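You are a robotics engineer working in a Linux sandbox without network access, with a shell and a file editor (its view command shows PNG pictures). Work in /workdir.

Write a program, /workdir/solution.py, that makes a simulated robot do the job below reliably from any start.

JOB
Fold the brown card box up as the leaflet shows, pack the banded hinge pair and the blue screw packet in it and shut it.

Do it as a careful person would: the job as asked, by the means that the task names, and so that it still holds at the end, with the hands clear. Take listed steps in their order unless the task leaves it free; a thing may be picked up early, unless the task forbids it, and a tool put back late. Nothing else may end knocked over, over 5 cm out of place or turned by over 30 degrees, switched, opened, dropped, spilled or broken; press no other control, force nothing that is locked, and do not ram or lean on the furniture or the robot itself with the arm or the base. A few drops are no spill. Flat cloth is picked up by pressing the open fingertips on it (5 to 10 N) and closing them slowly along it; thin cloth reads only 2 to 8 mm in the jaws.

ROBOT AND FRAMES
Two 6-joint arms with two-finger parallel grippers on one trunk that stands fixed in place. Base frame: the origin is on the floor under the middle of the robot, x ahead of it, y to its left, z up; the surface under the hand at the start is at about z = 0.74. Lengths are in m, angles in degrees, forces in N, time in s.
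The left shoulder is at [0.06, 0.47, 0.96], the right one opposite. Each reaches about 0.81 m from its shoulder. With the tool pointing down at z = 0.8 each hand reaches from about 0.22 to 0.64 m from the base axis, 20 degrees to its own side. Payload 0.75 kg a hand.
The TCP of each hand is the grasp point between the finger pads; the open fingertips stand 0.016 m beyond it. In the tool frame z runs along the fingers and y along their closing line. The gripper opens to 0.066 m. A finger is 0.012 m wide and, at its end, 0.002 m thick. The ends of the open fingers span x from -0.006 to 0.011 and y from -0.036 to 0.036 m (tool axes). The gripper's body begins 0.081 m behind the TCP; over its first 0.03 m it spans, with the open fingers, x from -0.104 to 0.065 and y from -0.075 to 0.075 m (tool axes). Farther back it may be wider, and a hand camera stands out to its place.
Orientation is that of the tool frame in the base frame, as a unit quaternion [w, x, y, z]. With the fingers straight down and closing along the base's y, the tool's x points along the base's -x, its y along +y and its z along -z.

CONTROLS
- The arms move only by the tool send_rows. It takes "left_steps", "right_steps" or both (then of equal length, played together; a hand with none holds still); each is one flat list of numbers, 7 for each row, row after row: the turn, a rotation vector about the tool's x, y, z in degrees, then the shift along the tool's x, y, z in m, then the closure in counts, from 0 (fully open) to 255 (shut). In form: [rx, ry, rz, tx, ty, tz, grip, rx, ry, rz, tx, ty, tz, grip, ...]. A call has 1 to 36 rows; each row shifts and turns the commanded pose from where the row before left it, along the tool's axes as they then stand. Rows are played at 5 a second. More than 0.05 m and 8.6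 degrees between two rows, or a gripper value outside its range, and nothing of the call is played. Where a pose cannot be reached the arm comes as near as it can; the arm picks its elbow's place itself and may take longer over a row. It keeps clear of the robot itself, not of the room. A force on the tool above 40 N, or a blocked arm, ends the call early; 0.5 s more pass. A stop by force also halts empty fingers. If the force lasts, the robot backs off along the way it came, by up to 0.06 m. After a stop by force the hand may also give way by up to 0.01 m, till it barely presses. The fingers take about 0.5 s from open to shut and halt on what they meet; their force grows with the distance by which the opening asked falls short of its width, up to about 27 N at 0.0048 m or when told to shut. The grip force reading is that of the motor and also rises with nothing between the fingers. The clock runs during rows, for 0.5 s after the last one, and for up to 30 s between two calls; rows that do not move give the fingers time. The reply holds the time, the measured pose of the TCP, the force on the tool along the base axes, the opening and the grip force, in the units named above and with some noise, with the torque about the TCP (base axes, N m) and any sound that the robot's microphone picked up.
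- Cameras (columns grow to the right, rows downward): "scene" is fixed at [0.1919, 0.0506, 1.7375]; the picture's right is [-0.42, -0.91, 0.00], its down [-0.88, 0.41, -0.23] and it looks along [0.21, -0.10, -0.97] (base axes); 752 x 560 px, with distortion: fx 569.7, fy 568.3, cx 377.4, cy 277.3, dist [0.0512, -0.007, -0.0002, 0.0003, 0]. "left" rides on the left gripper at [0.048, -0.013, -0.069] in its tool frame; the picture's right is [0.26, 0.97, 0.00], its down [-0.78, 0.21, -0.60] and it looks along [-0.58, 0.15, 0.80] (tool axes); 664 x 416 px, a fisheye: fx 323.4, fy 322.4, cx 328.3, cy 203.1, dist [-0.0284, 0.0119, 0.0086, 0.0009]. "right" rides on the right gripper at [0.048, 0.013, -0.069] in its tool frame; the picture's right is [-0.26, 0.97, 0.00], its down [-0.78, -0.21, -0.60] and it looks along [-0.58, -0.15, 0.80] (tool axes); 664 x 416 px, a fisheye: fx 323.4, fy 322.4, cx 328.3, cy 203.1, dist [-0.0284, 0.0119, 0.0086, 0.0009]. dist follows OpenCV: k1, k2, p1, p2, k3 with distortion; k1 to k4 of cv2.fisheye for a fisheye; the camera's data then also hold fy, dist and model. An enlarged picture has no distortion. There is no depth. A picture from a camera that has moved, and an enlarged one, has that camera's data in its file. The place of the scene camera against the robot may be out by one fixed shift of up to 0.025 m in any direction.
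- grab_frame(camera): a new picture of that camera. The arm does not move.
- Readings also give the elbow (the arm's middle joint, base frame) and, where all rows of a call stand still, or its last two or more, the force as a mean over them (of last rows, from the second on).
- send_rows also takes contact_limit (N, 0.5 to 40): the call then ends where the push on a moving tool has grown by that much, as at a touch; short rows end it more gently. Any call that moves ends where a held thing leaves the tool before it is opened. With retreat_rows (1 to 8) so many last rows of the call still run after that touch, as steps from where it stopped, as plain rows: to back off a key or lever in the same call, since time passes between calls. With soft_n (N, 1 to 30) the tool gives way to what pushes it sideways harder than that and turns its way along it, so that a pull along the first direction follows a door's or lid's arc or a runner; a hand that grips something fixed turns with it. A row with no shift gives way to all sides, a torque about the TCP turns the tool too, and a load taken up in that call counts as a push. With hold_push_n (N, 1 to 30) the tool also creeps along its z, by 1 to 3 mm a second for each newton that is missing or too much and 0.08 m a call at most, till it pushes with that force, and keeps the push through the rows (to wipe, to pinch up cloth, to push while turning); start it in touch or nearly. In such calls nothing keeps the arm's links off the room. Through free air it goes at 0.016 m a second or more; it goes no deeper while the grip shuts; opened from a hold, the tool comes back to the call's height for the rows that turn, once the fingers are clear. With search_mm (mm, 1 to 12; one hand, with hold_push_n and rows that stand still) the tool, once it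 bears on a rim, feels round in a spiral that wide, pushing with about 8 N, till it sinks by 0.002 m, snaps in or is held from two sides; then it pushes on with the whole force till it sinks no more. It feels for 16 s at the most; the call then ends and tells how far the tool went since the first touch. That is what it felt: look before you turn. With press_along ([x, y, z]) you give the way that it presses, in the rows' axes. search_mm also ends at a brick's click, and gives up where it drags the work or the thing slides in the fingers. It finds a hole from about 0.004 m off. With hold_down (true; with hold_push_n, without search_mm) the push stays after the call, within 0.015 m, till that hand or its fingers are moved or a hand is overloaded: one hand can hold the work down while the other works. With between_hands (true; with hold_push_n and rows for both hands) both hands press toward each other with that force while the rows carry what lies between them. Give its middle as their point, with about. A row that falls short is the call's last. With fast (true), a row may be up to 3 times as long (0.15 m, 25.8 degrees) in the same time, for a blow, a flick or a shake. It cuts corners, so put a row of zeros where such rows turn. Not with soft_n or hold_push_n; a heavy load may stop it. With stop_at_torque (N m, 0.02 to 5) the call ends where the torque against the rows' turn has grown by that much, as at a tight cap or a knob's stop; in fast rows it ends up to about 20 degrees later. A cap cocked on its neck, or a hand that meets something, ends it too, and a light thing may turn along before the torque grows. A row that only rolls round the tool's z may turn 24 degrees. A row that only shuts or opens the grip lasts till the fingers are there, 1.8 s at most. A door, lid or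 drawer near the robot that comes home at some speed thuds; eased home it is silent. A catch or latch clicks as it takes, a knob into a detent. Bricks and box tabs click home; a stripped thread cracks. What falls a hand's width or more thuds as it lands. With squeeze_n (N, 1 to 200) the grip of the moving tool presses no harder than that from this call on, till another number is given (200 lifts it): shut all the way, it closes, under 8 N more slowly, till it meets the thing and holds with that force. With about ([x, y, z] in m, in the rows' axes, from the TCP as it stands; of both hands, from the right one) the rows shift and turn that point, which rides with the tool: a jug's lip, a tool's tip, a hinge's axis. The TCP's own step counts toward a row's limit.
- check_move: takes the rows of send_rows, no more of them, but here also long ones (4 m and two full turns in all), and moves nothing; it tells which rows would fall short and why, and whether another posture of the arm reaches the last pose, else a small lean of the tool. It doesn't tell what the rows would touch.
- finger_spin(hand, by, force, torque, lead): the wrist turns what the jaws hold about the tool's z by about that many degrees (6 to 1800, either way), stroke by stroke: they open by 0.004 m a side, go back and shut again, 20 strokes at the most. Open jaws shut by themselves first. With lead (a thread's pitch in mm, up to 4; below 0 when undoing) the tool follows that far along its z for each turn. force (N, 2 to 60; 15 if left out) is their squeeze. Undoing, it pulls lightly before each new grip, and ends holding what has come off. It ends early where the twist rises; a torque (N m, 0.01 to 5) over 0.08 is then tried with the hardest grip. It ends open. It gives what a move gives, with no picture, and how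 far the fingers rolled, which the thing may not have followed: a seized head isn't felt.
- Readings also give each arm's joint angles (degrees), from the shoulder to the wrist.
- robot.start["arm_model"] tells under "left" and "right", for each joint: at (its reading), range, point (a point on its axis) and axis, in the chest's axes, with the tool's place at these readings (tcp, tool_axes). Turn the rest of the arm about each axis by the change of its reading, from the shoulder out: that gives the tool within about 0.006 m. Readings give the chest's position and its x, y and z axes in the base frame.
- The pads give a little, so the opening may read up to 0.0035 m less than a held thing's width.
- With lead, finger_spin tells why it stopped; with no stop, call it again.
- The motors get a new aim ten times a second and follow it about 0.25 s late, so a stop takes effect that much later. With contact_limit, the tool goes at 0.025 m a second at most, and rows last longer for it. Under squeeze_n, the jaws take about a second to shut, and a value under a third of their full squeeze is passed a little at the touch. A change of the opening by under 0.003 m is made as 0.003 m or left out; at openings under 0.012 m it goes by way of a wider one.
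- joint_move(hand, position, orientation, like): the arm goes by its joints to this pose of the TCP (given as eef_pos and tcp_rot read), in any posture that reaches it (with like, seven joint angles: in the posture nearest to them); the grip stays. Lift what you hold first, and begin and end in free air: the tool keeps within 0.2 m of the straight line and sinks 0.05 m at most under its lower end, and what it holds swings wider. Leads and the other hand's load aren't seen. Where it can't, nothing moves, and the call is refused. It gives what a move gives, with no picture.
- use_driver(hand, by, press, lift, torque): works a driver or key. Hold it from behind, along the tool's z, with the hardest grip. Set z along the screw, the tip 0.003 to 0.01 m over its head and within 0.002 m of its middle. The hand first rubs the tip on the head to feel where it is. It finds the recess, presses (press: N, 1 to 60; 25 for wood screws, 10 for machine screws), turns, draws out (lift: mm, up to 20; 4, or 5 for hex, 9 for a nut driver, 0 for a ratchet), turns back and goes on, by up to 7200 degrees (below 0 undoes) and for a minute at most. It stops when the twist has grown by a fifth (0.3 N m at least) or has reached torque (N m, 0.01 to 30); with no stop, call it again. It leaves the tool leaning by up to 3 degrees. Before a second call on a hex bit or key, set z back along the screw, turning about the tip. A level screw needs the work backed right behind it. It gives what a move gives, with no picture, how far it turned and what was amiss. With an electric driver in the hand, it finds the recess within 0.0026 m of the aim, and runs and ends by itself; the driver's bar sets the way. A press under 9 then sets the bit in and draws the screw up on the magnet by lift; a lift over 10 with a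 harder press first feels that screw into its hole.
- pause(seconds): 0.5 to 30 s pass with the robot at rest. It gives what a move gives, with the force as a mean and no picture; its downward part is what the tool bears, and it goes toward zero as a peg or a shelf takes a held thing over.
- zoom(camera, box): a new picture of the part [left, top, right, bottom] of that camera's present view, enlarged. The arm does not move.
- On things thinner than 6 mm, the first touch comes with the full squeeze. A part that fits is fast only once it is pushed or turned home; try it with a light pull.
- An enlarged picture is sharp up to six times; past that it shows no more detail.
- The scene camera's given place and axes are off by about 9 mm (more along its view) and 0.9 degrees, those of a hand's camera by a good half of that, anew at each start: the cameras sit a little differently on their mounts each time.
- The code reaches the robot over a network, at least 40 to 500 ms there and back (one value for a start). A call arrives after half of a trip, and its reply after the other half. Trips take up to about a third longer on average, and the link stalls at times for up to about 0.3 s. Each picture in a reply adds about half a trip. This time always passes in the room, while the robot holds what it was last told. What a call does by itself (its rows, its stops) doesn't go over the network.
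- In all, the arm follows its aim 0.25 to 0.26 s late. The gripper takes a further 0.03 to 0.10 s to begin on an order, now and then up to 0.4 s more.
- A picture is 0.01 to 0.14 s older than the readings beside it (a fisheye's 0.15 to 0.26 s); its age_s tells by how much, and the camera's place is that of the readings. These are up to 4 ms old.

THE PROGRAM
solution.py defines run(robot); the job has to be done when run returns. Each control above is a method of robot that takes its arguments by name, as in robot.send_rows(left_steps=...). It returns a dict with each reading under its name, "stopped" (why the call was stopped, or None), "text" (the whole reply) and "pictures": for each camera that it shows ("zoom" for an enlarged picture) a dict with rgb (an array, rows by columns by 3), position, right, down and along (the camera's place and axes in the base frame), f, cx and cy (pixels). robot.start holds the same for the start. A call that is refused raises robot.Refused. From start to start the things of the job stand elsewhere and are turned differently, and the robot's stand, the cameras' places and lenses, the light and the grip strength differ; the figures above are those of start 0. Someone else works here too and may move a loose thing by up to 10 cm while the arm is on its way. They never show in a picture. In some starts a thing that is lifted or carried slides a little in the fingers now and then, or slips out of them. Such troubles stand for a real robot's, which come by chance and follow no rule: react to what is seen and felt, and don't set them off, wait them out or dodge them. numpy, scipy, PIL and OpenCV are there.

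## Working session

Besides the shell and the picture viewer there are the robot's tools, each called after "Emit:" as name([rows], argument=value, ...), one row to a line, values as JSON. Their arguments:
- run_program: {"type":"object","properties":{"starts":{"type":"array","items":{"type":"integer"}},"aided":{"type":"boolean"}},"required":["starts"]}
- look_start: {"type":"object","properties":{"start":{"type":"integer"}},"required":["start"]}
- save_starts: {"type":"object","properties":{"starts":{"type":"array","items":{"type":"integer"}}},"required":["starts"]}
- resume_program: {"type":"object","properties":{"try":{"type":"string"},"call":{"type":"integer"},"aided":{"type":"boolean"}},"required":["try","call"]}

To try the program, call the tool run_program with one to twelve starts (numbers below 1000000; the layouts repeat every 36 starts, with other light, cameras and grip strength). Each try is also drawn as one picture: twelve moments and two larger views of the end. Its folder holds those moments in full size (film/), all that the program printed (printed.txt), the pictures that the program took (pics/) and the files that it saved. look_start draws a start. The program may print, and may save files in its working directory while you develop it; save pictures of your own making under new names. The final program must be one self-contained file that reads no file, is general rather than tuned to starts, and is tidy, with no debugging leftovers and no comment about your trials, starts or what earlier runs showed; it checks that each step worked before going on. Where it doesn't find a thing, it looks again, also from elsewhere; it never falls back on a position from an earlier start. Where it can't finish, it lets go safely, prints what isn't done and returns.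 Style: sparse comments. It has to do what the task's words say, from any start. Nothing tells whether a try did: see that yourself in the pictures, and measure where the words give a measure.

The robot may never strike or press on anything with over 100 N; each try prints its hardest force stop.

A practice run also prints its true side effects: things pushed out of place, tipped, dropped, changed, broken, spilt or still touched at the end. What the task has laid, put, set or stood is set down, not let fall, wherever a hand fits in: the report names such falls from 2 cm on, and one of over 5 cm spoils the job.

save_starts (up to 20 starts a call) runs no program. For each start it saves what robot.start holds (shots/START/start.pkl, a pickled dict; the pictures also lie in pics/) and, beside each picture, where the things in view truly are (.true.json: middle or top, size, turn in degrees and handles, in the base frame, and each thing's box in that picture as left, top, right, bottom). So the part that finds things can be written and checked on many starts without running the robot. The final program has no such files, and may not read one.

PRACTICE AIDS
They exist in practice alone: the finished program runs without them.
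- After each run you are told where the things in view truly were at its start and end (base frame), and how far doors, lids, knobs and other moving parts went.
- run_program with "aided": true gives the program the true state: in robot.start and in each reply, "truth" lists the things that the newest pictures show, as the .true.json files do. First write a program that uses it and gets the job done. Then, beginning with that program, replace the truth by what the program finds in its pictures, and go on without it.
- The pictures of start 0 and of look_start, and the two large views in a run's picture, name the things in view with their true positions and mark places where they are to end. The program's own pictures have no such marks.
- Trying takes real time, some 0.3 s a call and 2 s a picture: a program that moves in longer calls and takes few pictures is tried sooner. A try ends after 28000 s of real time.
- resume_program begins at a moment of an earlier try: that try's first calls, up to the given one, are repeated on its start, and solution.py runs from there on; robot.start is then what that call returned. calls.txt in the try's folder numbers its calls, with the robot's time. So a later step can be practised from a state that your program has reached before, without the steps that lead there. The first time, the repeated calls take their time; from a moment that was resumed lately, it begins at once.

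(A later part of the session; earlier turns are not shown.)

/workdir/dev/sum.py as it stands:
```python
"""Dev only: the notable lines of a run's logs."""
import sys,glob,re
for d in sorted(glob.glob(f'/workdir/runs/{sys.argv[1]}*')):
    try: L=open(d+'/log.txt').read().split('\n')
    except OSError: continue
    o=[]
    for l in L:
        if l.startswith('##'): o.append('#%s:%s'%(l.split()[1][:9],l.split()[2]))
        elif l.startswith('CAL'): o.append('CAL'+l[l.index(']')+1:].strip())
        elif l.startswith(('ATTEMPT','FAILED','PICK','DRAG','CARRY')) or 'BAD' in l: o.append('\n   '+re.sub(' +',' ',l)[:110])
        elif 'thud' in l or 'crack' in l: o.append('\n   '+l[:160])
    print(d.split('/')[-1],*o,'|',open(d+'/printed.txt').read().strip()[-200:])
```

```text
truly, parts that move: brown card box back wall turns from 90 (shut) to 0 (open) degrees: -0 at the start, -1.2 to 90.5 on the way, 87.6 at the end; brown card box left side turns from 90 (shut) to 0 (open) degrees: 0 at the start, 0 to 147.7 on the way, 89.4 at the end; brown card box left back ear turns from 90 (shut) to 0 (open) degrees: 0 at the start, -32.1 to 150.6 on the way, 89.6 at the end; brown card box left front ear turns from 90 (shut) to 0 (open) degrees: -0 at the start, -32.2 to 150.6 on the way, 89.6 at the end; brown card box front wall turns from 90 (shut) to 0 (open) degrees: -0 at the start, -0.2 to 90.6 on the way, 89.5 at the end; brown card box right side turns from 90 (shut) to 0 (open) degrees: -0 at the start, -0 to 152.3 on the way, 88.7 at the end; brown card box lid turns from 90 (shut) to 0 (open) degrees: -0 at the start, -0.6 to 93.6 on the way, 93.6 at the end; brown card box wall top turns from 90 (shut) to 0 (open) degrees: -0 at the start, -0 to 81.3 on the way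, 79 at the end
DONE shut t1770

start 14: the program ran to its end; ended at 1764 s after 648 calls; force stops 0; side effects: none; picture: runs/059_start14/film.png
truly, at the start (base frame, m): brown card box middle [0.339, 0.077, 0.741], turned -22.0 degrees; banded hinge pair middle [0.419, -0.179, 0.749], turned 103.0 degrees; brown card box inside top [0.34, 0.079, 0.743], turned -22.0 degrees; blue screw packet middle [0.572, -0.223, 0.751], turned 31.0 degrees; steel rod middle [0.387, -0.822, 0.809], turned -90.0 degrees; black coil spring middle [0.387, -0.762, 0.791], turned -90.0 degrees; lugged wing middle [0.455, -0.786, 0.805], turned -90.0 degrees; brown card box back wall middle [0.375, 0.167, 0.741], turned to -0.0 degrees (shut 90.0, open 0.0); parts board middle [0.389, -0.792, 0.765], turned -90.0 degrees; brown card box left side middle [0.235, 0.119, 0.741], turned to -0.0 degrees (shut 90.0, open 0.0); brown card box left back ear middle [0.271, 0.208, 0.741], turned to 0.0 degrees (shut 90.0, open 0.0); twin barrel middle [0.324, -0.57, 0.78], turned -90.0 degrees; brown card box right side middle [0.443, 0.036, 0.741], turned to -0.0 degrees (shut 90.0, open 0.0); brown card box right back ear middle [0.478, 0.125, 0.741], turned to 0.0 degrees (shut 90.0, open 0.0); brown card box front wall middle [0.303, -0.013, 0.741], turned to -0.0 degrees (shut 90.0, open 0.0); brown card box lid middle [0.409, 0.252, 0.741], turned to -0.0 degrees (shut 90.0, open 0.0)
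truly, at the end (base frame, m): brown card box middle [0.345, 0.091, 0.741], turned 0.0 degrees; brown card box wall top middle [0.345, 0.022, 0.792], turned to 79.2 degrees (shut 90.0, open 0.0); steel rod middle [0.387, -0.318, 0.809], turned -90.0 degrees; brown card box left front ear middle [0.288, 0.023, 0.767], turned to 89.6 degrees (shut 90.0, open 0.0); brown card box front wall middle [0.345, 0.019, 0.767], turned to 89.5 degrees (shut 90.0, open 0.0); brown card box inner wall middle [0.345, 0.026, 0.768], turned to 99.8 degrees (shut 90.0, open 0.0); brass finial middle [0.324, -0.318, 0.769], turned -90.0 degrees; brown card box lid flap middle [0.345, 0.031, 0.768], turned to 86.2 degrees (shut 90.0, open 0.0); brown card box lid middle [0.345, 0.098, 0.79], turned to 93.6 degrees (shut 90.0, open 0.0); lugged wing middle [0.455, -0.354, 0.805], turned 90.0 degrees; black coil spring middle [0.387, -0.378, 0.791], turned -90.0 degrees; brown card box left lid wing middle [0.266, 0.096, 0.771], turned to 98.2 degrees (shut 90.0, open 0.0); brown card box left side middle [0.259, 0.091, 0.767], turned to 89.5 degrees (shut 90.0, open 0.0); parts board middle [0.389, -0.348, 0.765], turned -90.0 degrees; brass tension collar middle [0.324, -0.378, 0.755], turned -90.0 degrees; brown card box right lid wing middle [0.426, 0.095, 0.771], turned to 94.8 degrees (shut 90.0, open 0.0)
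truly, parts that move: brown card box back wall turns from 90 (shut) to 0 (open) degrees: -0 at the start, -0.9 to 90.6 on the way, 87.6 at the end; brown card box left side turns from 90 (shut) to 0 (open) degrees: -0 at the start, -0 to 146.2 on the way, 89.5 at the end; brown card box left back ear turns from 90 (shut) to 0 (open) degrees: 0 at the start, -27.9 to 148.1 on the way, 89.4 at the end; brown card box right side turns from 90 (shut) to 0 (open) degrees: -0 at the start, -0 to 141.5 on the way, 88.7 at the end; brown card box right back ear turns from 90 (shut) to 0 (open) degrees: 0 at the start, -13.1 to 157.6 on the way, 89.7 at the end; brown card box front wall turns from 90 (shut) to 0 (open) degrees: -0 at the start, -0.2 to 90.6 on the way, 89.5 at the end; brown card box lid turns from 90 (shut) to 0 (open) degrees: -0 at the start, -0.6 to 93.7 on the way, 93.6 at the end; brown card box left lid wing turns from 90 (shut) to 0 (open) degrees: 0 at the start, 0 to 163.8 on the way, 98.2 at the end
DONE shut t1763

start 16: the program ran to its end; ended at 1621 s after 622 calls; force stops 0; side effects: none; picture: runs/059_start16/film.png
truly, at the start (base frame, m): brown card box middle [0.363, 0.079, 0.741], turned -18.0 degrees; banded hinge pair middle [0.31, -0.248, 0.749], turned -41.0 degrees; brown card box inside top [0.363, 0.081, 0.743], turned -18.0 degrees; blue screw packet middle [0.527, -0.177, 0.751], turned 176.0 degrees; brown card box left side middle [0.257, 0.113, 0.741], turned to -0.0 degrees (shut 90.0, open 0.0); brown card box left front ear middle [0.227, 0.02, 0.741], turned to -0.0 degrees (shut 90.0, open 0.0); brown card box inner wall middle [0.316, -0.067, 0.741], turned to -0.0 degrees (shut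 90.0, open 0.0); brown card box front wall middle [0.333, -0.013, 0.741], turned to -0.0 degrees (shut 90.0, open 0.0); brown card box wall top middle [0.325, -0.04, 0.741], turned to -0.0 degrees (shut 90.0, open 0.0); steel rod middle [0.387, -0.368, 0.809], turned -90.0 degrees; brown card box left back ear middle [0.286, 0.205, 0.741], turned to 0.0 degrees (shut 90.0, open 0.0); brown card box back wall middle [0.392, 0.171, 0.741], turned to -0.0 degrees (shut 90.0, open 0.0); brown card box right front ear middle [0.439, -0.048, 0.741], turned to -0.0 degrees (shut 90.0, open 0.0); brass finial middle [0.324, -0.368, 0.769], turned -90.0 degrees; brown card box right side middle [0.469, 0.045, 0.741], turned to -0.0 degrees (shut 90.0, open 0.0); lugged wing middle [0.455, -0.404, 0.805], turned 90.0 degrees
truly, at the end (base frame, m): brown card box middle [0.334, 0.095, 0.741], turned 0.0 degrees; brown card box wall top middle [0.335, 0.026, 0.792], turned to 78.0 degrees (shut 90.0, open 0.0); brown card box front wall middle [0.335, 0.023, 0.767], turned to 89.6 degrees (shut 90.0, open 0.0); brown card box inner wall middle [0.335, 0.03, 0.768], turned to 101.1 degrees (shut 90.0, open 0.0); brown card box lid flap middle [0.335, 0.035, 0.766], turned to 85.7 degrees (shut 90.0, open 0.0); brown card box lid middle [0.334, 0.102, 0.789], turned to 94.1 degrees (shut 90.0, open 0.0); steel rod middle [0.387, -0.368, 0.809], turned -90.0 degrees; brown card box left lid wing middle [0.255, 0.099, 0.77], turned to 98.9 degrees (shut 90.0, open 0.0); brown card box left side middle [0.248, 0.094, 0.767], turned to 89.6 degrees (shut 90.0, open 0.0); brass finial middle [0.324, -0.368, 0.769], turned -90.0 degrees; brown card box right lid wing middle [0.414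, 0.1, 0.77], turned to 98.4 degrees (shut 90.0, open 0.0); brown card box right side middle [0.421, 0.096, 0.767], turned to 89.6 degrees (shut 90.0, open 0.0); brown card box back wall middle [0.334, 0.167, 0.767], turned to 87.9 degrees (shut 90.0, open 0.0); brown card box left back ear middle [0.275, 0.163, 0.767], turned to 89.5 degrees (shut 90.0, open 0.0); lugged wing middle [0.455, -0.404, 0.805], turned 90.0 degrees; black coil spring middle [0.387, -0.428, 0.791], turned -90.0 degrees
truly, parts that move: brown card box left side turns from 90 (shut) to 0 (open) degrees: -0 at the start, -0 to 151.6 on the way, 89.6 at the end; brown card box left front ear turns from 90 (shut) to 0 (open) degrees: -0 at the start, -48.3 to 148.8 on the way, 89.6 at the end; brown card box inner wall turns from 90 (shut) to 0 (open) degrees: -0 at the start, -0 to 128.3 on the way, 101.1 at the end; brown card box front wall turns from 90 (shut) to 0 (open) degrees: -0 at the start, -0.2 to 90.5 on the way, 89.6 at the end; brown card box wall top turns from 90 (shut) to 0 (open) degrees: -0 at the start, -0.6 to 80.1 on the way, 78 at the end; brown card box left back ear turns from 90 (shut) to 0 (open) degrees: 0 at the start, -48.3 to 151 on the way, 89.5 at the end; brown card box back wall turns from 90 (shut) to 0 (open) degrees: -0 at the start, -1.3 to 90.6 on the way, 87.9 at the end; brown card box right front ear turns from 90 (shut) to 0 (open) degrees: -0 at the start, -49.5 to 158.5 on the way, 89.6 at the end
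DONE shut t1621

start 17: the program ran to its end; ended at 1860 s after 690 calls; force stops 0; side effects: none; picture: runs/059_start17/film.png
truly, at the start (base frame, m): brown card box middle [0.405, 0.206, 0.741], turned -26.0 degrees; banded hinge pair middle [0.386, -0.088, 0.749], turned 73.0 degrees; brown card box inside top [0.405, 0.207, 0.743], turned -26.0 degrees; blue screw packet middle [0.526, -0.08, 0.751], turned 53.0 degrees; brown card box lid middle [0.489, 0.374, 0.741], turned to -0.0 degrees (shut 90.0, open 0.0); brown card box back wall middle [0.448, 0.292, 0.741], turned to -0.0 degrees (shut 90.0, open 0.0); brown card box left lid wing middle [0.4, 0.422, 0.741], turned to 0.0 degrees (shut 90.0, open 0.0); brown card box lid flap middle [0.527, 0.452, 0.741], turned to 0.0 degrees (shut 90.0, open 0.0); brown card box left back ear middle [0.348, 0.341, 0.741], turned to 0.0 degrees (shut 90.0, open 0.0); brown card box right lid wing middle [0.58, 0.332, 0.741], turned to 0.0 degrees (shut 90.0, open 0.0); brown card box right back ear middle [0.547, 0.242, 0.741], turned to 0.0 degrees (shut 90.0, open 0.0); steel rod middle [0.437, -0.218, 0.809], turned -90.0 degrees; brass finial middle [0.374, -0.218, 0.769], turned -90.0 degrees; brown card box left side middle [0.305, 0.255, 0.741], turned to -0.0 degrees (shut 90.0, open 0.0); brown card box right side middle [0.505, 0.156, 0.741], turned to -0.0 degrees (shut 90.0, open 0.0); brown card box inner wall middle [0.336, 0.069, 0.741], turned to -0.0 degrees (shut 90.0, open 0.0)
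truly, at the end (base frame, m): brown card box middle [0.339, 0.093, 0.741], turned 0.0 degrees; brown card box inside top [0.339, 0.095, 0.743], turned 0.0 degrees; steel rod middle [0.437, -0.218, 0.809], turned -90.0 degrees; brass finial middle [0.374, -0.218, 0.769], turned -90.0 degrees; brown card box wall top middle [0.339, 0.024, 0.792], turned to 78.4 degrees (shut 90.0, open 0.0); brown card box left front ear middle [0.281, 0.024, 0.767], turned to 89.6 degrees (shut 90.0, open 0.0); brown card box front wall middle [0.339, 0.021, 0.767], turned to 89.6 degrees (shut 90.0, open 0.0); brown card box inner wall middle [0.339, 0.028, 0.768], turned to 100.6 degrees (shut 90.0, open 0.0); brown card box lid flap middle [0.339, 0.033, 0.766], turned to 85.4 degrees (shut 90.0, open 0.0); black coil spring middle [0.437, -0.278, 0.791], turned -90.0 degrees; brass tension collar middle [0.374, -0.278, 0.755], turned -90.0 degrees; lugged wing middle [0.505, -0.254, 0.805], turned 90.0 degrees; parts board middle [0.439, -0.248, 0.765], turned -90.0 degrees; brown card box lid middle [0.339, 0.1, 0.789], turned to 94.4 degrees (shut 90.0, open 0.0); brown card box left lid wing middle [0.259, 0.097, 0.77], turned to 97.5 degrees (shut 90.0, open 0.0); brown card box left side middle [0.252, 0.093, 0.767], turned to 89.6 degrees (shut 90.0, open 0.0)
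truly, parts that move: brown card box lid turns from 90 (shut) to 0 (open) degrees: -0 at the start, -0.4 to 94.4 on the way, 94.4 at the end; brown card box back wall turns from 90 (shut) to 0 (open) degrees: -0 at the start, -1.1 to 90.6 on the way, 87.6 at the end; brown card box left lid wing turns from 90 (shut) to 0 (open) degrees: 0 at the start, 0 to 163.6 on the way, 97.5 at the end; brown card box lid flap turns from 90 (shut) to 0 (open) degrees: 0 at the start, 0 to 118.4 on the way, 85.4 at the end; brown card box left back ear turns from 90 (shut) to 0 (open) degrees: 0 at the start, -28.5 to 151.2 on the way, 89.7 at the end; brown card box right lid wing turns from 90 (shut) to 0 (open) degrees: 0 at the start, 0 to 165.6 on the way, 98.7 at the end; brown card box right back ear turns from 90 (shut) to 0 (open) degrees: 0 at the start, -55 to 156.9 on the way, 89.7 at the end; brown card box left side turns from 90 (shut) to 0 (open) degrees: -0 at the start, -0 to 146.9 on the way, 89.6 at the end
DONE shut t1859

start 18: the program ran to its end; ended at 1741 s after 638 calls; force stops 0; side effects: none; picture: runs/059_start18/film.png
truly, at the start (base frame, m): brown card box middle [0.382, 0.123, 0.741], turned -17.0 degrees; banded hinge pair middle [0.33, -0.173, 0.749], turned 67.0 degrees; brown card box inside top [0.382, 0.125, 0.743], turned -17.0 degrees; blue screw packet middle [0.52, -0.214, 0.751], turned -148.0 degrees; brown card box left side middle [0.275, 0.155, 0.741], turned to -0.0 degrees (shut 90.0, open 0.0); brown card box left back ear middle [0.303, 0.247, 0.741], turned to 0.0 degrees (shut 90.0, open 0.0); brown card box left front ear middle [0.247, 0.062, 0.741], turned to -0.0 degrees (shut 90.0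, open 0.0); brown card box back wall middle [0.41, 0.216, 0.741], turned to -0.0 degrees (shut 90.0, open 0.0); brown card box front wall middle [0.354, 0.03, 0.741], turned to -0.0 degrees (shut 90.0, open 0.0); brown card box wall top middle [0.346, 0.003, 0.741], turned to -0.0 degrees (shut 90.0, open 0.0); steel rod middle [0.437, -0.318, 0.809], turned -90.0 degrees; brown card box inner wall middle [0.338, -0.024, 0.741], turned to -0.0 degrees (shut 90.0, open 0.0); brown card box right side middle [0.489, 0.091, 0.741], turned to -0.0 degrees (shut 90.0, open 0.0); brass finial middle [0.374, -0.318, 0.769], turned -90.0 degrees; brown card box left lid wing middle [0.34, 0.335, 0.741], turned to 0.0 degrees (shut 90.0, open 0.0); brown card box lid middle [0.436, 0.303, 0.741], turned to -0.0 degrees (shut 90.0, open 0.0)
truly, at the end (base frame, m): brown card box middle [0.334, 0.096, 0.741], turned 1.0 degrees; brown card box inside top [0.334, 0.097, 0.743], turned 1.0 degrees; brown card box wall top middle [0.336, 0.027, 0.792], turned to 79.0 degrees (shut 90.0, open 0.0); brown card box front wall middle [0.336, 0.024, 0.767], turned to 89.5 degrees (shut 90.0, open 0.0); brown card box left front ear middle [0.278, 0.026, 0.767], turned to 89.6 degrees (shut 90.0, open 0.0); brown card box inner wall middle [0.336, 0.031, 0.768], turned to 100.0 degrees (shut 90.0, open 0.0); steel rod middle [0.437, -0.318, 0.809], turned -90.0 degrees; brown card box lid flap middle [0.336, 0.036, 0.766], turned to 85.3 degrees (shut 90.0, open 0.0); brass finial middle [0.374, -0.318, 0.769], turned -90.0 degrees; brown card box lid middle [0.334, 0.103, 0.789], turned to 94.4 degrees (shut 90.0, open 0.0); brown card box left side middle [0.248, 0.094, 0.767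], turned to 89.6 degrees (shut 90.0, open 0.0); brown card box left lid wing middle [0.255, 0.099, 0.77], turned to 96.8 degrees (shut 90.0, open 0.0); black coil spring middle [0.437, -0.378, 0.791], turned -90.0 degrees; parts board middle [0.439, -0.348, 0.765], turned -90.0 degrees; lugged wing middle [0.505, -0.354, 0.805], turned 90.0 degrees; brown card box right lid wing middle [0.414, 0.102, 0.77], turned to 97.3 degrees (shut 90.0, open 0.0)
truly, parts that move: brown card box left side turns from 90 (shut) to 0 (open) degrees: -0 at the start, -0 to 153.8 on the way, 89.6 at the end; brown card box left back ear turns from 90 (shut) to 0 (open) degrees: 0 at the start, -55.8 to 151.2 on the way, 89.6 at the end; brown card box left front ear turns from 90 (shut) to 0 (open) degrees: -0 at the start, -55.8 to 152.1 on the way, 89.6 at the end; brown card box back wall turns from 90 (shut) to 0 (open) degrees: -0 at the start, -1.5 to 90.6 on the way, 87.6 at the end; brown card box front wall turns from 90 (shut) to 0 (open) degrees: -0 at the start, -0.3 to 90.6 on the way, 89.5 at the end; brown card box wall top turns from 90 (shut) to 0 (open) degrees: -0 at the start, -0 to 81.1 on the way, 79 at the end; brown card box inner wall turns from 90 (shut) to 0 (open) degrees: -0 at the start, -0 to 126.8 on the way, 100 at the end; brown card box right side turns from 90 (shut) to 0 (open) degrees: -0 at the start, -0 to 152.6 on the way, 88.7 at the end
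DONE shut t1740

start 20: the program ran to its end; ended at 1838 s after 653 calls; force stops 1, the hardest at 40 N; side effects: none; picture: runs/059_start20/film.png
truly, at the start (base frame, m): brown card box middle [0.41, 0.052, 0.741], turned -34.0 degrees; banded hinge pair middle [0.339, -0.197, 0.749], turned -122.0 degrees; brown card box inside top [0.411, 0.054, 0.743], turned -34.0 degrees; blue screw packet middle [0.616, -0.124, 0.751], turned -180.0 degrees; brown card box left side middle [0.317, 0.114, 0.741], turned to -0.0 degrees (shut 90.0, open 0.0); brown card box left back ear middle [0.371, 0.194, 0.741], turned to 0.0 degrees (shut 90.0, open 0.0); brown card box left front ear middle [0.264, 0.033, 0.741], turned to -0.0 degrees (shut 90.0, open 0.0); brown card box back wall middle [0.464, 0.133, 0.741], turned to -0.0 degrees (shut 90.0, open 0.0); brown card box front wall middle [0.357, -0.028, 0.741], turned to -0.0 degrees (shut 90.0, open 0.0); brown card box wall top middle [0.341, -0.052, 0.741], turned to -0.0 degrees (shut 90.0, open 0.0); brown card box left lid wing middle [0.432, 0.267, 0.741], turned to 0.0 degrees (shut 90.0, open 0.0); brown card box inner wall middle [0.326, -0.075, 0.741], turned to -0.0 degrees (shut 90.0, open 0.0); brown card box lid middle [0.514, 0.209, 0.741], turned to -0.0 degrees (shut 90.0, open 0.0); brown card box right side middle [0.503, -0.009, 0.741], turned to -0.0 degrees (shut 90.0, open 0.0); steel rod middle [0.437, -0.318, 0.809], turned -90.0 degrees; brown card box right back ear middle [0.556, 0.071, 0.741], turned to 0.0 degrees (shut 90.0, open 0.0)
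truly, at the end (base frame, m): brown card box middle [0.343, 0.093, 0.741], turned 1.0 degrees; brown card box inside top [0.343, 0.095, 0.743], turned 1.0 degrees; brown card box wall top middle [0.344, 0.025, 0.792], turned to 77.3 degrees (shut 90.0, open 0.0); steel rod middle [0.437, -0.318, 0.809], turned -90.0 degrees; brown card box front wall middle [0.344, 0.021, 0.767], turned to 89.6 degrees (shut 90.0, open 0.0); brown card box left front ear middle [0.286, 0.024, 0.767], turned to 89.6 degrees (shut 90.0, open 0.0); brown card box inner wall middle [0.344, 0.028, 0.768], turned to 101.7 degrees (shut 90.0, open 0.0); brown card box lid flap middle [0.343, 0.033, 0.766], turned to 85.4 degrees (shut 90.0, open 0.0); brass finial middle [0.374, -0.318, 0.769], turned -90.0 degrees; brown card box lid middle [0.343, 0.1, 0.789], turned to 94.3 degrees (shut 90.0, open 0.0); black coil spring middle [0.437, -0.378, 0.791], turned -90.0 degrees; brown card box left lid wing middle [0.263, 0.097, 0.77], turned to 98.3 degrees (shut 90.0, open 0.0); brown card box left side middle [0.256, 0.092, 0.767], turned to 89.6 degrees (shut 90.0, open 0.0); lugged wing middle [0.505, -0.354, 0.805], turned 90.0 degrees; brass tension collar middle [0.374, -0.378, 0.755], turned -90.0 degrees; parts board middle [0.439, -0.348, 0.765], turned -90.0 degrees
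truly, parts that move: brown card box left side turns from 90 (shut) to 0 (open) degrees: -0 at the start, -0 to 150.2 on the way, 89.6 at the end; brown card box left back ear turns from 90 (shut) to 0 (open) degrees: 0 at the start, -42.8 to 148.5 on the way, 89.7 at the end; brown card box left front ear turns from 90 (shut) to 0 (open) degrees: -0 at the start, -42.8 to 149.8 on the way, 89.6 at the end; brown card box back wall turns from 90 (shut) to 0 (open) degrees: -0 at the start, -1.1 to 90.6 on the way, 87.6 at the end; brown card box front wall turns from 90 (shut) to 0 (open) degrees: -0 at the start, -0.2 to 90.6 on the way, 89.6 at the end; brown card box wall top turns from 90 (shut) to 0 (open) degrees: -0 at the start, -0 to 81 on the way, 77.3 at the end; brown card box left lid wing turns from 90 (shut) to 0 (open) degrees: 0 at the start, 0 to 164.9 on the way, 98.3 at the end; brown card box inner wall turns from 90 (shut) to 0 (open) degrees: -0 at the start, -0 to 128.2 on the way, 101.7 at the end
DONE shut t1837

start 33: the program ran to its end; ended at 1742 s after 661 calls; force stops 1, the hardest at 40 N; side effects: none; picture: runs/059_start33/film.png
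truly, at the start (base frame, m): brown card box middle [0.399, 0.129, 0.741], turned -17.0 degrees; banded hinge pair middle [0.374, -0.119, 0.749], turned 165.0 degrees; brown card box inside top [0.399, 0.131, 0.743], turned -17.0 degrees; blue screw packet middle [0.618, -0.204, 0.751], turned -18.0 degrees; brown card box back wall middle [0.426, 0.222, 0.741], turned to -0.0 degrees (shut 90.0, open 0.0); brown card box left side middle [0.291, 0.161, 0.741], turned to -0.0 degrees (shut 90.0, open 0.0); brown card box front wall middle [0.371, 0.037, 0.741], turned to -0.0 degrees (shut 90.0, open 0.0); brown card box left back ear middle [0.319, 0.253, 0.741], turned to 0.0 degrees (shut 90.0, open 0.0); brown card box right side middle [0.506, 0.098, 0.741], turned to -0.0 degrees (shut 90.0, open 0.0); brown card box right back ear middle [0.533, 0.19, 0.741], turned to 0.0 degrees (shut 90.0, open 0.0); brown card box wall top middle [0.363, 0.009, 0.741], turned to -0.0 degrees (shut 90.0, open 0.0); brown card box left front ear middle [0.264, 0.068, 0.741], turned to -0.0 degrees (shut 90.0, open 0.0); brown card box lid middle [0.452, 0.31, 0.741], turned to -0.0 degrees (shut 90.0, open 0.0); brown card box right front ear middle [0.478, 0.004, 0.741], turned to -0.0 degrees (shut 90.0, open 0.0); brown card box inner wall middle [0.355, -0.017, 0.741], turned to -0.0 degrees (shut 90.0, open 0.0); brown card box left lid wing middle [0.356, 0.342, 0.741], turned to 0.0 degrees (shut 90.0, open 0.0)
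truly, at the end (base frame, m): brown card box middle [0.34, 0.093, 0.741], turned 0.0 degrees; brown card box wall top middle [0.341, 0.025, 0.792], turned to 78.7 degrees (shut 90.0, open 0.0); steel rod middle [0.437, -0.318, 0.809], turned -90.0 degrees; brass finial middle [0.374, -0.318, 0.769], turned -90.0 degrees; brown card box front wall middle [0.341, 0.022, 0.767], turned to 89.6 degrees (shut 90.0, open 0.0); brown card box inner wall middle [0.341, 0.029, 0.768], turned to 100.3 degrees (shut 90.0, open 0.0); brown card box lid flap middle [0.341, 0.033, 0.766], turned to 85.3 degrees (shut 90.0, open 0.0); black coil spring middle [0.437, -0.378, 0.791], turned -90.0 degrees; lugged wing middle [0.505, -0.354, 0.805], turned 90.0 degrees; brown card box lid middle [0.34, 0.1, 0.789], turned to 94.4 degrees (shut 90.0, open 0.0); parts board middle [0.439, -0.348, 0.765], turned -90.0 degrees; brown card box left lid wing middle [0.261, 0.098, 0.77], turned to 98.8 degrees (shut 90.0, open 0.0); brown card box left side middle [0.254, 0.093, 0.767], turned to 89.6 degrees (shut 90.0, open 0.0); brown card box right side middle [0.427, 0.094, 0.767], turned to 89.6 degrees (shut 90.0, open 0.0); brown card box back wall middle [0.34, 0.166, 0.767], turned to 87.6 degrees (shut 90.0, open 0.0); brown card box left back ear middle [0.281, 0.162, 0.767], turned to 89.4 degrees (shut 90.0, open 0.0)
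truly, parts that move: brown card box back wall turns from 90 (shut) to 0 (open) degrees: -0 at the start, -1.2 to 90.5 on the way, 87.6 at the end; brown card box left side turns from 90 (shut) to 0 (open) degrees: -0 at the start, -0 to 141.2 on the way, 89.6 at the end; brown card box front wall turns from 90 (shut) to 0 (open) degrees: -0 at the start, -0.2 to 90.6 on the way, 89.6 at the end; brown card box left back ear turns from 90 (shut) to 0 (open) degrees: 0 at the start, -13.9 to 149.3 on the way, 89.4 at the end; brown card box right side turns from 90 (shut) to 0 (open) degrees: -0 at the start, -0 to 151.7 on the way, 89.6 at the end; brown card box right back ear turns from 90 (shut) to 0 (open) degrees: 0 at the start, -48.4 to 156.3 on the way, 89.4 at the end; brown card box wall top turns from 90 (shut) to 0 (open) degrees: -0 at the start, -0 to 80.8 on the way, 78.7 at the end; brown card box left front ear turns from 90 (shut) to 0 (open) degrees: -0 at the start, -13.9 to 150.3 on the way, 89.6 at the end
DONE shut t1741

start 83: the program ran to its end; ended at 1812 s after 714 calls; force stops 0; side effects: none; picture: runs/059_start83/film.png
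truly, at the start (base frame, m): brown card box middle [0.434, 0.248, 0.741], turned -7.0 degrees; banded hinge pair middle [0.369, -0.03, 0.749], turned 105.0 degrees; brown card box inside top [0.435, 0.249, 0.743], turned -7.0 degrees; blue screw packet middle [0.584, -0.062, 0.751], turned 91.0 degrees; brown card box left side middle [0.324, 0.262, 0.741], turned to -0.0 degrees (shut 90.0, open 0.0); brown card box left front ear middle [0.311, 0.166, 0.741], turned to -0.0 degrees (shut 90.0, open 0.0); brown card box front wall middle [0.422, 0.152, 0.741], turned to -0.0 degrees (shut 90.0, open 0.0); brown card box wall top middle [0.418, 0.124, 0.741], turned to -0.0 degrees (shut 90.0, open 0.0); brown card box inner wall middle [0.414, 0.096, 0.741], turned to -0.0 degrees (shut 90.0, open 0.0); brown card box left back ear middle [0.336, 0.358, 0.741], turned to 0.0 degrees (shut 90.0, open 0.0); brown card box back wall middle [0.447, 0.344, 0.741], turned to -0.0 degrees (shut 90.0, open 0.0); brown card box right side middle [0.545, 0.233, 0.741], turned to -0.0 degrees (shut 90.0, open 0.0); brown card box right front ear middle [0.532, 0.136, 0.741], turned to -0.0 degrees (shut 90.0, open 0.0); brass finial middle [0.424, -0.168, 0.769], turned -90.0 degrees; steel rod middle [0.487, -0.168, 0.809], turned -90.0 degrees; brown card box right back ear middle [0.557, 0.329, 0.741], turned to 0.0 degrees (shut 90.0, open 0.0)
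truly, at the end (base frame, m): brown card box middle [0.356, 0.02, 0.741], turned 5.0 degrees; banded hinge pair middle [0.355, 0.002, 0.752], turned -175.0 degrees; brown card box inside top [0.356, 0.022, 0.743], turned 5.0 degrees; blue screw packet middle [0.584, -0.062, 0.751], turned 91.0 degrees; brown card box lid flap middle [0.337, 0.254, 0.85], turned to 54.4 degrees (shut 90.0, open 0.0); steel rod middle [0.487, -0.168, 0.809], turned -90.0 degrees; lugged wing middle [0.555, -0.204, 0.805], turned 90.0 degrees; black coil spring middle [0.487, -0.228, 0.791], turned -90.0 degrees; brown card box wall top middle [0.362, -0.048, 0.792], turned to 78.6 degrees (shut 90.0, open 0.0); brass finial middle [0.424, -0.168, 0.769], turned -90.0 degrees; brown card box right front ear middle [0.419, -0.044, 0.767], turned to 89.6 degrees (shut 90.0, open 0.0); brown card box lid middle [0.342, 0.193, 0.798], turned to -0.9 degrees (shut 90.0, open 0.0); brown card box left lid wing middle [0.264, 0.181, 0.816], turned to 99.1 degrees (shut 90.0, open 0.0); brown card box right lid wing middle [0.421, 0.193, 0.816], turned to 100.0 degrees (shut 90.0, open 0.0); brown card box front wall middle [0.362, -0.052, 0.767], turned to 89.6 degrees (shut 90.0, open 0.0); brown card box inner wall middle [0.361, -0.045, 0.768], turned to 100.4 degrees (shut 90.0, open 0.0)
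truly, parts that move: brown card box left side turns from 90 (shut) to 0 (open) degrees: -0 at the start, -0 to 150.4 on the way, 89.3 at the end; brown card box left front ear turns from 90 (shut) to 0 (open) degrees: -0 at the start, -43.6 to 149.1 on the way, 89.6 at the end; brown card box front wall turns from 90 (shut) to 0 (open) degrees: -0 at the start, -0.4 to 90.5 on the way, 89.6 at the end; brown card box wall top turns from 90 (shut) to 0 (open) degrees: -0 at the start, -0.2 to 81.1 on the way, 78.6 at the end; brown card box inner wall turns from 90 (shut) to 0 (open) degrees: -0 at the start, -0 to 124.8 on the way, 100.4 at the end; brown card box left back ear turns from 90 (shut) to 0 (open) degrees: 0 at the start, -43.6 to 147.2 on the way, 86.8 at the end; brown card box back wall turns from 90 (shut) to 0 (open) degrees: -0 at the start, -1.9 to 71.2 on the way, 29.4 at the end; brown card box right side turns from 90 (shut) to 0 (open) degrees: -0 at the start, -0 to 150.3 on the way, 88.7 at the end
FAILED pack the screw packet is not in the box

start 103: the program ran to its end; ended at 1861 s after 665 calls; force stops 0; side effects: none; picture: runs/059_start103/film.png
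truly, at the start (base frame, m): brown card box middle [0.303, 0.281, 0.741], turned 17.0 degrees; banded hinge pair middle [0.512, -0.091, 0.749], turned -127.0 degrees; brown card box inside top [0.303, 0.282, 0.743], turned 17.0 degrees; blue screw packet middle [0.379, -0.063, 0.751], turned -82.0 degrees; steel rod middle [0.337, -0.168, 0.809], turned -90.0 degrees; brown card box right side middle [0.41, 0.313, 0.741], turned to -0.0 degrees (shut 90.0, open 0.0); brown card box right back ear middle [0.382, 0.405, 0.741], turned to 0.0 degrees (shut 90.0, open 0.0); lugged wing middle [0.405, -0.204, 0.805], turned 90.0 degrees; brass finial middle [0.274, -0.168, 0.769], turned -90.0 degrees; black coil spring middle [0.337, -0.228, 0.791], turned -90.0 degrees; brown card box inner wall middle [0.348, 0.134, 0.741], turned to -0.0 degrees (shut 90.0, open 0.0); leaflet middle [0.681, 0.314, 0.873], turned -89.0 degrees; brown card box right front ear middle [0.438, 0.219, 0.741], turned to -0.0 degrees (shut 90.0, open 0.0); brown card box right lid wing middle [0.345, 0.493, 0.741], turned to 0.0 degrees (shut 90.0, open 0.0); parts board middle [0.339, -0.198, 0.765], turned -90.0 degrees; brown card box back wall middle [0.276, 0.373, 0.741], turned to -0.0 degrees (shut 90.0, open 0.0)
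truly, at the end (base frame, m): brown card box middle [0.335, 0.09, 0.741], turned -1.0 degrees; brown card box inside top [0.335, 0.092, 0.743], turned -1.0 degrees; steel rod middle [0.337, -0.168, 0.809], turned -90.0 degrees; black coil spring middle [0.337, -0.228, 0.791], turned -90.0 degrees; brass finial middle [0.274, -0.168, 0.769], turned -90.0 degrees; lugged wing middle [0.405, -0.204, 0.805], turned 90.0 degrees; brass tension collar middle [0.274, -0.228, 0.755], turned -90.0 degrees; parts board middle [0.339, -0.198, 0.765], turned -90.0 degrees; brown card box wall top middle [0.334, 0.022, 0.792], turned to 79.4 degrees (shut 90.0, open 0.0); brown card box left front ear middle [0.277, 0.022, 0.767], turned to 89.6 degrees (shut 90.0, open 0.0); brown card box front wall middle [0.334, 0.019, 0.767], turned to 89.5 degrees (shut 90.0, open 0.0); brown card box inner wall middle [0.334, 0.026, 0.768], turned to 99.7 degrees (shut 90.0, open 0.0); brown card box lid flap middle [0.335, 0.03, 0.767], turned to 85.7 degrees (shut 90.0, open 0.0); brown card box lid middle [0.335, 0.097, 0.789], turned to 94.1 degrees (shut 90.0, open 0.0); brown card box left lid wing middle [0.255, 0.096, 0.771], turned to 95.3 degrees (shut 90.0, open 0.0); brown card box left side middle [0.248, 0.091, 0.767], turned to 89.5 degrees (shut 90.0, open 0.0)
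truly, parts that move: brown card box right side turns from 90 (shut) to 0 (open) degrees: -0 at the start, -0 to 148.3 on the way, 89.5 at the end; brown card box right back ear turns from 90 (shut) to 0 (open) degrees: 0 at the start, -29.1 to 156 on the way, 89.5 at the end; brown card box inner wall turns from 90 (shut) to 0 (open) degrees: -0 at the start, -0 to 130.3 on the way, 99.7 at the end; brown card box right front ear turns from 90 (shut) to 0 (open) degrees: -0 at the start, -29 to 158.4 on the way, 89.6 at the end; brown card box right lid wing turns from 90 (shut) to 0 (open) degrees: 0 at the start, 0 to 164.8 on the way, 97.9 at the end; brown card box back wall turns from 90 (shut) to 0 (open) degrees: -0 at the start, -1.5 to 90.6 on the way, 87.6 at the end; brown card box lid turns from 90 (shut) to 0 (open) degrees: -0 at the start, -0.4 to 94.1 on the way, 94.1 at the end; brown card box lid flap turns from 90 (shut) to 0 (open) degrees: 0 at the start, 0 to 116.3 on the way, 85.7 at the end
DONE shut t1859

start 87: the program ran to its end; ended at 1957 s after 656 calls; force stops 0; side effects: sp body tipped; sp body was pushed out of place; picture: runs/059_start87/film.png
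truly, at the start (base frame, m): brown card box middle [0.374, 0.244, 0.741], turned -3.0 degrees; banded hinge pair middle [0.344, 0.003, 0.749], turned 23.0 degrees; brown card box inside top [0.374, 0.246, 0.743], turned -3.0 degrees; blue screw packet middle [0.561, -0.028, 0.751], turned 42.0 degrees; brown card box back wall middle [0.379, 0.341, 0.741], turned to -0.0 degrees (shut 90.0, open 0.0); brown card box lid middle [0.383, 0.432, 0.741], turned to -0.0 degrees (shut 90.0, open 0.0); steel rod middle [0.387, -0.168, 0.809], turned -90.0 degrees; brown card box right back ear middle [0.49, 0.335, 0.741], turned to 0.0 degrees (shut 90.0, open 0.0); brown card box right lid wing middle [0.484, 0.431, 0.741], turned to 0.0 degrees (shut 90.0, open 0.0); brown card box left lid wing middle [0.282, 0.44, 0.741], turned to 0.0 degrees (shut 90.0, open 0.0); brown card box left back ear middle [0.267, 0.346, 0.741], turned to 0.0 degrees (shut 90.0, open 0.0); brown card box lid flap middle [0.387, 0.519, 0.741], turned to 0.0 degrees (shut 90.0, open 0.0); brown card box right side middle [0.486, 0.239, 0.741], turned to -0.0 degrees (shut 90.0, open 0.0); brass finial middle [0.324, -0.168, 0.769], turned -90.0 degrees; lugged wing middle [0.455, -0.204, 0.805], turned 90.0 degrees; brown card box left side middle [0.263, 0.25, 0.741], turned to -0.0 degrees (shut 90.0, open 0.0)
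truly, at the end (base frame, m): brown card box middle [0.335, 0.089, 0.741], turned 0.0 degrees; brown card box inside top [0.335, 0.091, 0.743], turned 0.0 degrees; steel rod middle [0.387, -0.168, 0.809], turned -90.0 degrees; brass finial middle [0.324, -0.168, 0.769], turned -90.0 degrees; black coil spring middle [0.387, -0.228, 0.791], turned -90.0 degrees; lugged wing middle [0.455, -0.204, 0.805], turned 90.0 degrees; brass tension collar middle [0.324, -0.228, 0.755], turned -90.0 degrees; parts board middle [0.389, -0.198, 0.765], turned -90.0 degrees; brown card box wall top middle [0.334, 0.021, 0.792], turned to 78.9 degrees (shut 90.0, open 0.0); brown card box front wall middle [0.334, 0.017, 0.767], turned to 89.6 degrees (shut 90.0, open 0.0); brown card box inner wall middle [0.334, 0.025, 0.768], turned to 100.2 degrees (shut 90.0, open 0.0); brown card box left front ear middle [0.277, 0.021, 0.766], turned to 89.6 degrees (shut 90.0, open 0.0); brown card box lid flap middle [0.335, 0.029, 0.766], turned to 85.3 degrees (shut 90.0, open 0.0); brown card box lid middle [0.335, 0.096, 0.789], turned to 94.4 degrees (shut 90.0, open 0.0); brown card box left lid wing middle [0.255, 0.095, 0.77], turned to 97.0 degrees (shut 90.0, open 0.0); brown card box left side middle [0.249, 0.09, 0.767], turned to 90.2 degrees (shut 90.0, open 0.0)
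truly, parts that move: brown card box back wall turns from 90 (shut) to 0 (open) degrees: -0 at the start, -1.4 to 90.5 on the way, 87.6 at the end; brown card box lid turns from 90 (shut) to 0 (open) degrees: -0 at the start, -0.6 to 94.4 on the way, 94.4 at the end; brown card box right back ear turns from 90 (shut) to 0 (open) degrees: 0 at the start, -52.1 to 153.9 on the way, 89.5 at the end; brown card box right lid wing turns from 90 (shut) to 0 (open) degrees: 0 at the start, 0 to 161.9 on the way, 96.2 at the end; brown card box left lid wing turns from 90 (shut) to 0 (open) degrees: 0 at the start, 0 to 163.3 on the way, 97 at the end; brown card box left back ear turns from 90 (shut) to 0 (open) degrees: 0 at the start, -38.2 to 147.4 on the way, 89.5 at the end; brown card box lid flap turns from 90 (shut) to 0 (open) degrees: 0 at the start, 0 to 117.6 on the way, 85.3 at the end; brown card box right side turns from 90 (shut) to 0 (open) degrees: -0 at the start, -0 to 152.7 on the way, 90.4 at the end
DONE shut t1955
```

```bash
cd /workdir; python dev/sum.py 059 | cut -c1-200; grep -h "passed its limit" runs/059*/log.txt | cut -c1-160
```

```text
059_start10 #get_ready:0 CAL[ 3.2 -0.3 -0.5] #clear_way:45 #raise_sid:55 #fold_ears:226 #fold_fron:292 #crease_li:377 #raise_lid:555 #pack:581 
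   CARRY (0, 0, 0) to [340.4 31.4 5.9] clear -28 from 9 
   PICK moved [0. 0.] off [3.6 1.1] w43 
   CARRY (0, -24, 0) to [ 532 -144 84] clear 30 from 30 
   PICK moved [-1.5 4.5] off [9.2 1.6] w41 
   CARRY (0, 0, 0) to [335. 79.6 5.8] clear -28 from 35 
   PICK moved [-3. 1.5] off [ 5.4 -0.3] w41 #shut:647 | DONE shut t1770
059_start103 #get_ready:0 CAL[-2.7  0.3  1. ] #clear_way:47 
   CARRY (0, -6, 0) to [ 508 -120 69] clear 24 from 34 
   PICK moved [ 1.5 -1.5] off [ 7.4 -0.4] w43 
   CARRY (0, 6, 0) to [ 516 -240 100] clear 15 from 24 
   PICK moved [7.5 3. ] off [ 4.4 -5. ] w40 #raise_sid:89 #fold_ears:230 #fold_fron:310 #crease_li:395 
   LOOK 507 t1430 [ 4.7 3.6 -0.2] nw96+12 BAD agree 0.78 #raise_lid:569 #pack:595 
   CARRY (0, 0, 0) to [337.2 33.9 -1.2] clear -28 from 35 
   PICK moved [0. 0.] off [ 6.8 -1.7] w43 
   CARRY (0, 0, 0) to [336.9 81.6 -0.3] clear -28 from 18 
   PICK moved [-1.5 1.5] off [ 5.1 -4.1] w41 #shut:643 | DONE shut t1859
059_start14 #get_ready:0 CAL[-0.8  3.2  0.5] #clear_way:44 #raise_sid:54 #fold_ears:199 #fold_fron:267 #crease_li:352 
   LOOK 465 t1289 [0.5 0.3 0.1] nw98+15 BAD agree 0.86 #raise_lid:552 #pack:578 
   CARRY (0, 0, 0) to [343.2 32.4 -3.7] clear -28 from 35 
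   PICK moved [0. 0.] off [-0.7 -2.2] w43 
   CARRY (0, 0, 0) to [346.3 82.7 -3.5] clear -28 from 10 
   PICK moved [-1.5 0. ] off [ 2.2 -2.6] w40 #shut:626 | DONE shut t1763
059_start16 #get_ready:0 CAL[ 3.7 -4.4 -0. ] #clear_way:45 #raise_sid:55 #fold_ears:198 #fold_fron:265 #crease_li:350 #raise_lid:526 #pack:552 
   CARRY (0, 0, 0) to [341.2 28.6 2.1] clear -28 from 35 
   PICK moved [1.5 1.5] off [ 2.5 -0.9] w43 
   CARRY (180, 0, 0) to [338.7 78.7 2.4] clear -28 from 35 
   PICK moved [0. 0.] off [2. 2.3] w40 #shut:600 | DONE shut t1621
059_start17 #get_ready:0 CAL[-4.7 -0.2 -0.2] #clear_way:44 
   CARRY (0, 0, 0) to [ 388 -112 89] clear 16 from 35 
   PICK moved [-1.5 -1.5] off [ 0.4 -0.6] w43 
   CARRY (0, -12, 0) to [ 492 -104 54] clear 19 from 34 
   PICK moved [1.5 0. ] off [1.4 0.1] w40 #raise_sid:86 #fold_ears:243 #fold_fron:309 #crease_li:394 
   LOOK 517 t1409 [2.4 1. 0.3] nw98+11 BAD agree 0.96 #raise_lid:579 #pack:605 
   CARRY (0, 0, 0) to [336.8 31.9 -0.7] clear -28 from 10 
   PICK moved [0. 0.] off [-0.2 -1.7] w43 
   617 carry/mo |r e[0,0,0] F[-1,-1,-1] w0/21 @339,52,-1.1 !heard: thud !row 17 (right hand): SLIP !UPSET row 17 (right hand): the held thing left the tool 
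   ATTEMPT stopped in row 17 (right hand): the held thing left the tool; the commanded pose is now the measured o 
   CARRY (0, 0, 0) to [336.5 32.1 -0.8] clear -28 from 6 
   PICK moved [0. 0.] off [ 1.2 -0.1] w43 
   CARRY (0, 0, 0) to [336.3 83.7 -0.1] clear -28 from 29 
   PICK moved [3. 0.] off [ 1.1 -1.3] w40 #shut:668 | DONE shut t1859
059_start18 #get_ready:0 CAL[ 1.5 -4.  -0.1] #clear_way:46 #raise_sid:56 #fold_ears:215 #fold_fron:281 #crease_li:366 
   LOOK 480 t1326 [ 0. 1. -0.3] nw98+14 BAD agree 0.92 #raise_lid:542 #pack:568 
   CARRY (0, 0, 0) to [338.7 29.8 1.6] clear -28 from 35 
   PICK moved [-1.5 1.5] off [0.8 4.2] w43 
   CARRY (0, 0, 0) to [336.5 80.4 1.7] clear -28 from 30 
   PICK moved [0. 0.] off [-1.7 1. ] w40 #shut:616 | DONE shut t1740
059_start20 #get_ready:0 CAL[ 0.3 -1.6  0. ] #clear_way:47 
   CARRY (0, 0, 0) to [ 340 -208 58] clear 35 from 35 
   PICK moved [0. 0.] off [1.9 0.9] w43 #raise_sid:73 
   ATTEMPT stopped in row 2 (left hand): the force on the tool passed its limit at 40 N (the readings are from af #fold_ears:205 #fold_fron:272 #crease_li:354 #raise_lid:539 #pack:565 
   CARRY (0, 0, 0) to [345.3 30.8 1.6] clear -28 from 35 
   PICK moved [0. 0.] off [1.6 1.4] w43 
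   CARRY (180, 30, 0) to [ 540 -168 178] clear 24 from 24 
   PICK moved [ 3. -1.5] off [-3.7 -0.2] w41 
   CARRY (180, 0, 0) to [343.6 79.9 1.8] clear -28 from 35 
   PICK moved [0. 0.] off [-1.7 -0.2] w41 #shut:631 | DONE shut t1837
059_start33 #get_ready:0 CAL[-4.9 -0.3  0.3] #clear_way:42 #raise_sid:52 
   ATTEMPT stopped in row 3 (left hand): the force on the tool passed its limit at 40 N (the readings are from af #fold_ears:195 #fold_fron:261 #crease_li:347 
   LOOK 460 t1238 [ 0.5 -0.7 -0.6] nw99+14 BAD agree 0.84 #raise_lid:547 #pack:573 
   CARRY (180, 0, 0) to [338.3 30.9 2.3] clear -28 from 35 
   PICK moved [ 1.5 -1.5] off [-1.6 -1.2] w43 
   CARRY (0, 12, 0) to [ 580 -232 162] clear 17 from 34 
   PICK moved [0. 0.] off [0.4 4.1] w40 
   CARRY (180, 0, 0) to [335.6 79.5 2.5] clear -28 from 33 
   PICK moved [0. 0.] off [-1.2 0.9] w40 #shut:639 | DONE shut t1741
059_start4 #get_ready:0 CAL[-2.  -2.9 -0.6] #clear_way:45 #raise_sid:55 #fold_ears:222 #fold_fron:288 #crease_li:369 #raise_lid:544 #pack:580 
   CARRY (0, 0, 0) to [337.2 32.7 0.2] clear -28 from 11 
   PICK moved [0. 1.5] off [2.5 1.8] w43 
   CARRY (0, 0, 0) to [336.4 81.8 0.4] clear -28 from 35 
   PICK moved [0. 1.5] off [ 1.4 -5.4] w41 #shut:628 | DONE shut t1720
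059_start6 #get_ready:0 CAL[ 3.6 -1.7 -0.2] #clear_way:45 #raise_sid:55 
   ATTEMPT stopped in row 3 (left hand): the force on the tool passed its limit at 40 N (the readings are from af 
   ATTEMPT stopped in row 3 (left hand): the force on the tool passed its limit at 40 N (the readings are from af #fold_ears:223 #fold_fron:293 #crease_li:376 
   LOOK 490 t1266 [-0. 0.7 0.5] nw98+13 BAD agree 0.91 #raise_lid:552 #pack:578 
   CARRY (0, 0, 0) to [336.5 33.6 -1.6] clear -28 from 35 
   PICK moved [-1.5 1.5] off [3. 2.3] w43 
   CARRY (180, 0, 0) to [338.3 83.4 -1.9] clear -28 from 18 
   PICK moved [ 1.5 -1.5] off [-1.2 2.5] w40 #shut:626 | DONE shut t1668
059_start83 #get_ready:0 CAL[ 2.   2.8 -0.1] #clear_way:44 
   CARRY (180, 0, 0) to [380 -88 179] clear 14 from 21 
   PICK moved [ 0. -1.5] off [-1.7 -3.2] w43 #raise_sid:70 #fold_ears:227 #fold_fron:295 #crease_li:381 
   LOOK 493 t1320 [0.6 1. 0.5] nw99+14 BAD agree 0.93 #raise_lid:592 #pack:618 
   CARRY (0, 0, 0) to [361.3 8.5 4.4] clear -28 from 14 
   PICK moved [ 1.5 -1.5] off [4.5 1.2] w43 
   ATTEMPT there is no way to move the screw packet 
   ATTEMPT there is no way to move the screw packet 
   ATTEMPT there is no way to move the screw packet 
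   ATTEMPT there is no way to move the screw packet 
   ATTEMPT there is no way to move the screw packet 
   ATTEMPT there is no way to move the screw packet 
   ATTEMPT there is no way to move the screw packet 
   ATTEMPT there is no way to move the screw packet 
   FAILED pack the screw packet is not in the box | FAILED pack the screw packet is not in the box
059_start87 #get_ready:0 CAL[1.5 4.6 0.9] #clear_way:46 
   CARRY (0, 0, 0) to [ 316 -320 24] clear 17 from 35 
   PICK moved [0. 0.] off [ 3.6 -1.7] w43 
   CARRY (0, -30, 0) to [ 372 -400 -48] clear 24 from 24 
   PICK moved [3. 1.5] off [9.1 1.1] w40 #raise_sid:89 #fold_ears:228 #fold_fron:295 #crease_li:382 
   LOOK 495 t1487 [ 2.3 1.9 -0.8] nw98+14 BAD agree 0.93 #raise_lid:559 #pack:585 
   CARRY (0, 0, 0) to [341.4 30.3 4.3] clear -28 from 16 
   PICK moved [-1.5 0. ] off [ 6.2 -3.4] w43 
   CARRY (0, 0, 0) to [337.6 80.6 3.9] clear -28 from 25 
   PICK moved [-1.5 0. ] off [ 0.6 -4.5] w40 #shut:634 | DONE shut t1955
108 let_go/mo |l e[0,0,0] F[0,-1,5] w48/0 fs31 @385,178,-4.0 !row 2 (left hand): the force on the tool passed its limit at 40 N (the readings are from after the
ATTEMPT stopped in row 2 (left hand): the force on the tool passed its limit at 40 N (the readings are from after the stop); the commanded pose is now the measu
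151 let_go/mo |l e[0,0,0] F[0,0,12] w56/0 ns19 @416,178,0.6 !row 3 (left hand): the force on the tool passed its limit at 40 N (the readings are from after the 
ATTEMPT stopped in row 3 (left hand): the force on the tool passed its limit at 40 N (the readings are from after the stop); the commanded pose is now the measu
91 let_go/mo |l e[0,0,0] F[3,1,8] w51/0 fs41 @378,179,3.5 !row 3 (left hand): the force on the tool passed its limit at 40 N (the readings are from after the st
ATTEMPT stopped in row 3 (left hand): the force on the tool passed its limit at 40 N (the readings are from after the stop); the commanded pose is now the measu
205 let_go/mo |l e[0,0,0] F[2,-2,7] w17/0 @427,182,6.5 !row 3 (left hand): the force on the tool passed its limit at 40 N (the readings are from after the stop)
ATTEMPT stopped in row 3 (left hand): the force on the tool passed its limit at 40 N (the readings are from after the stop); the commanded pose is now the measu
```

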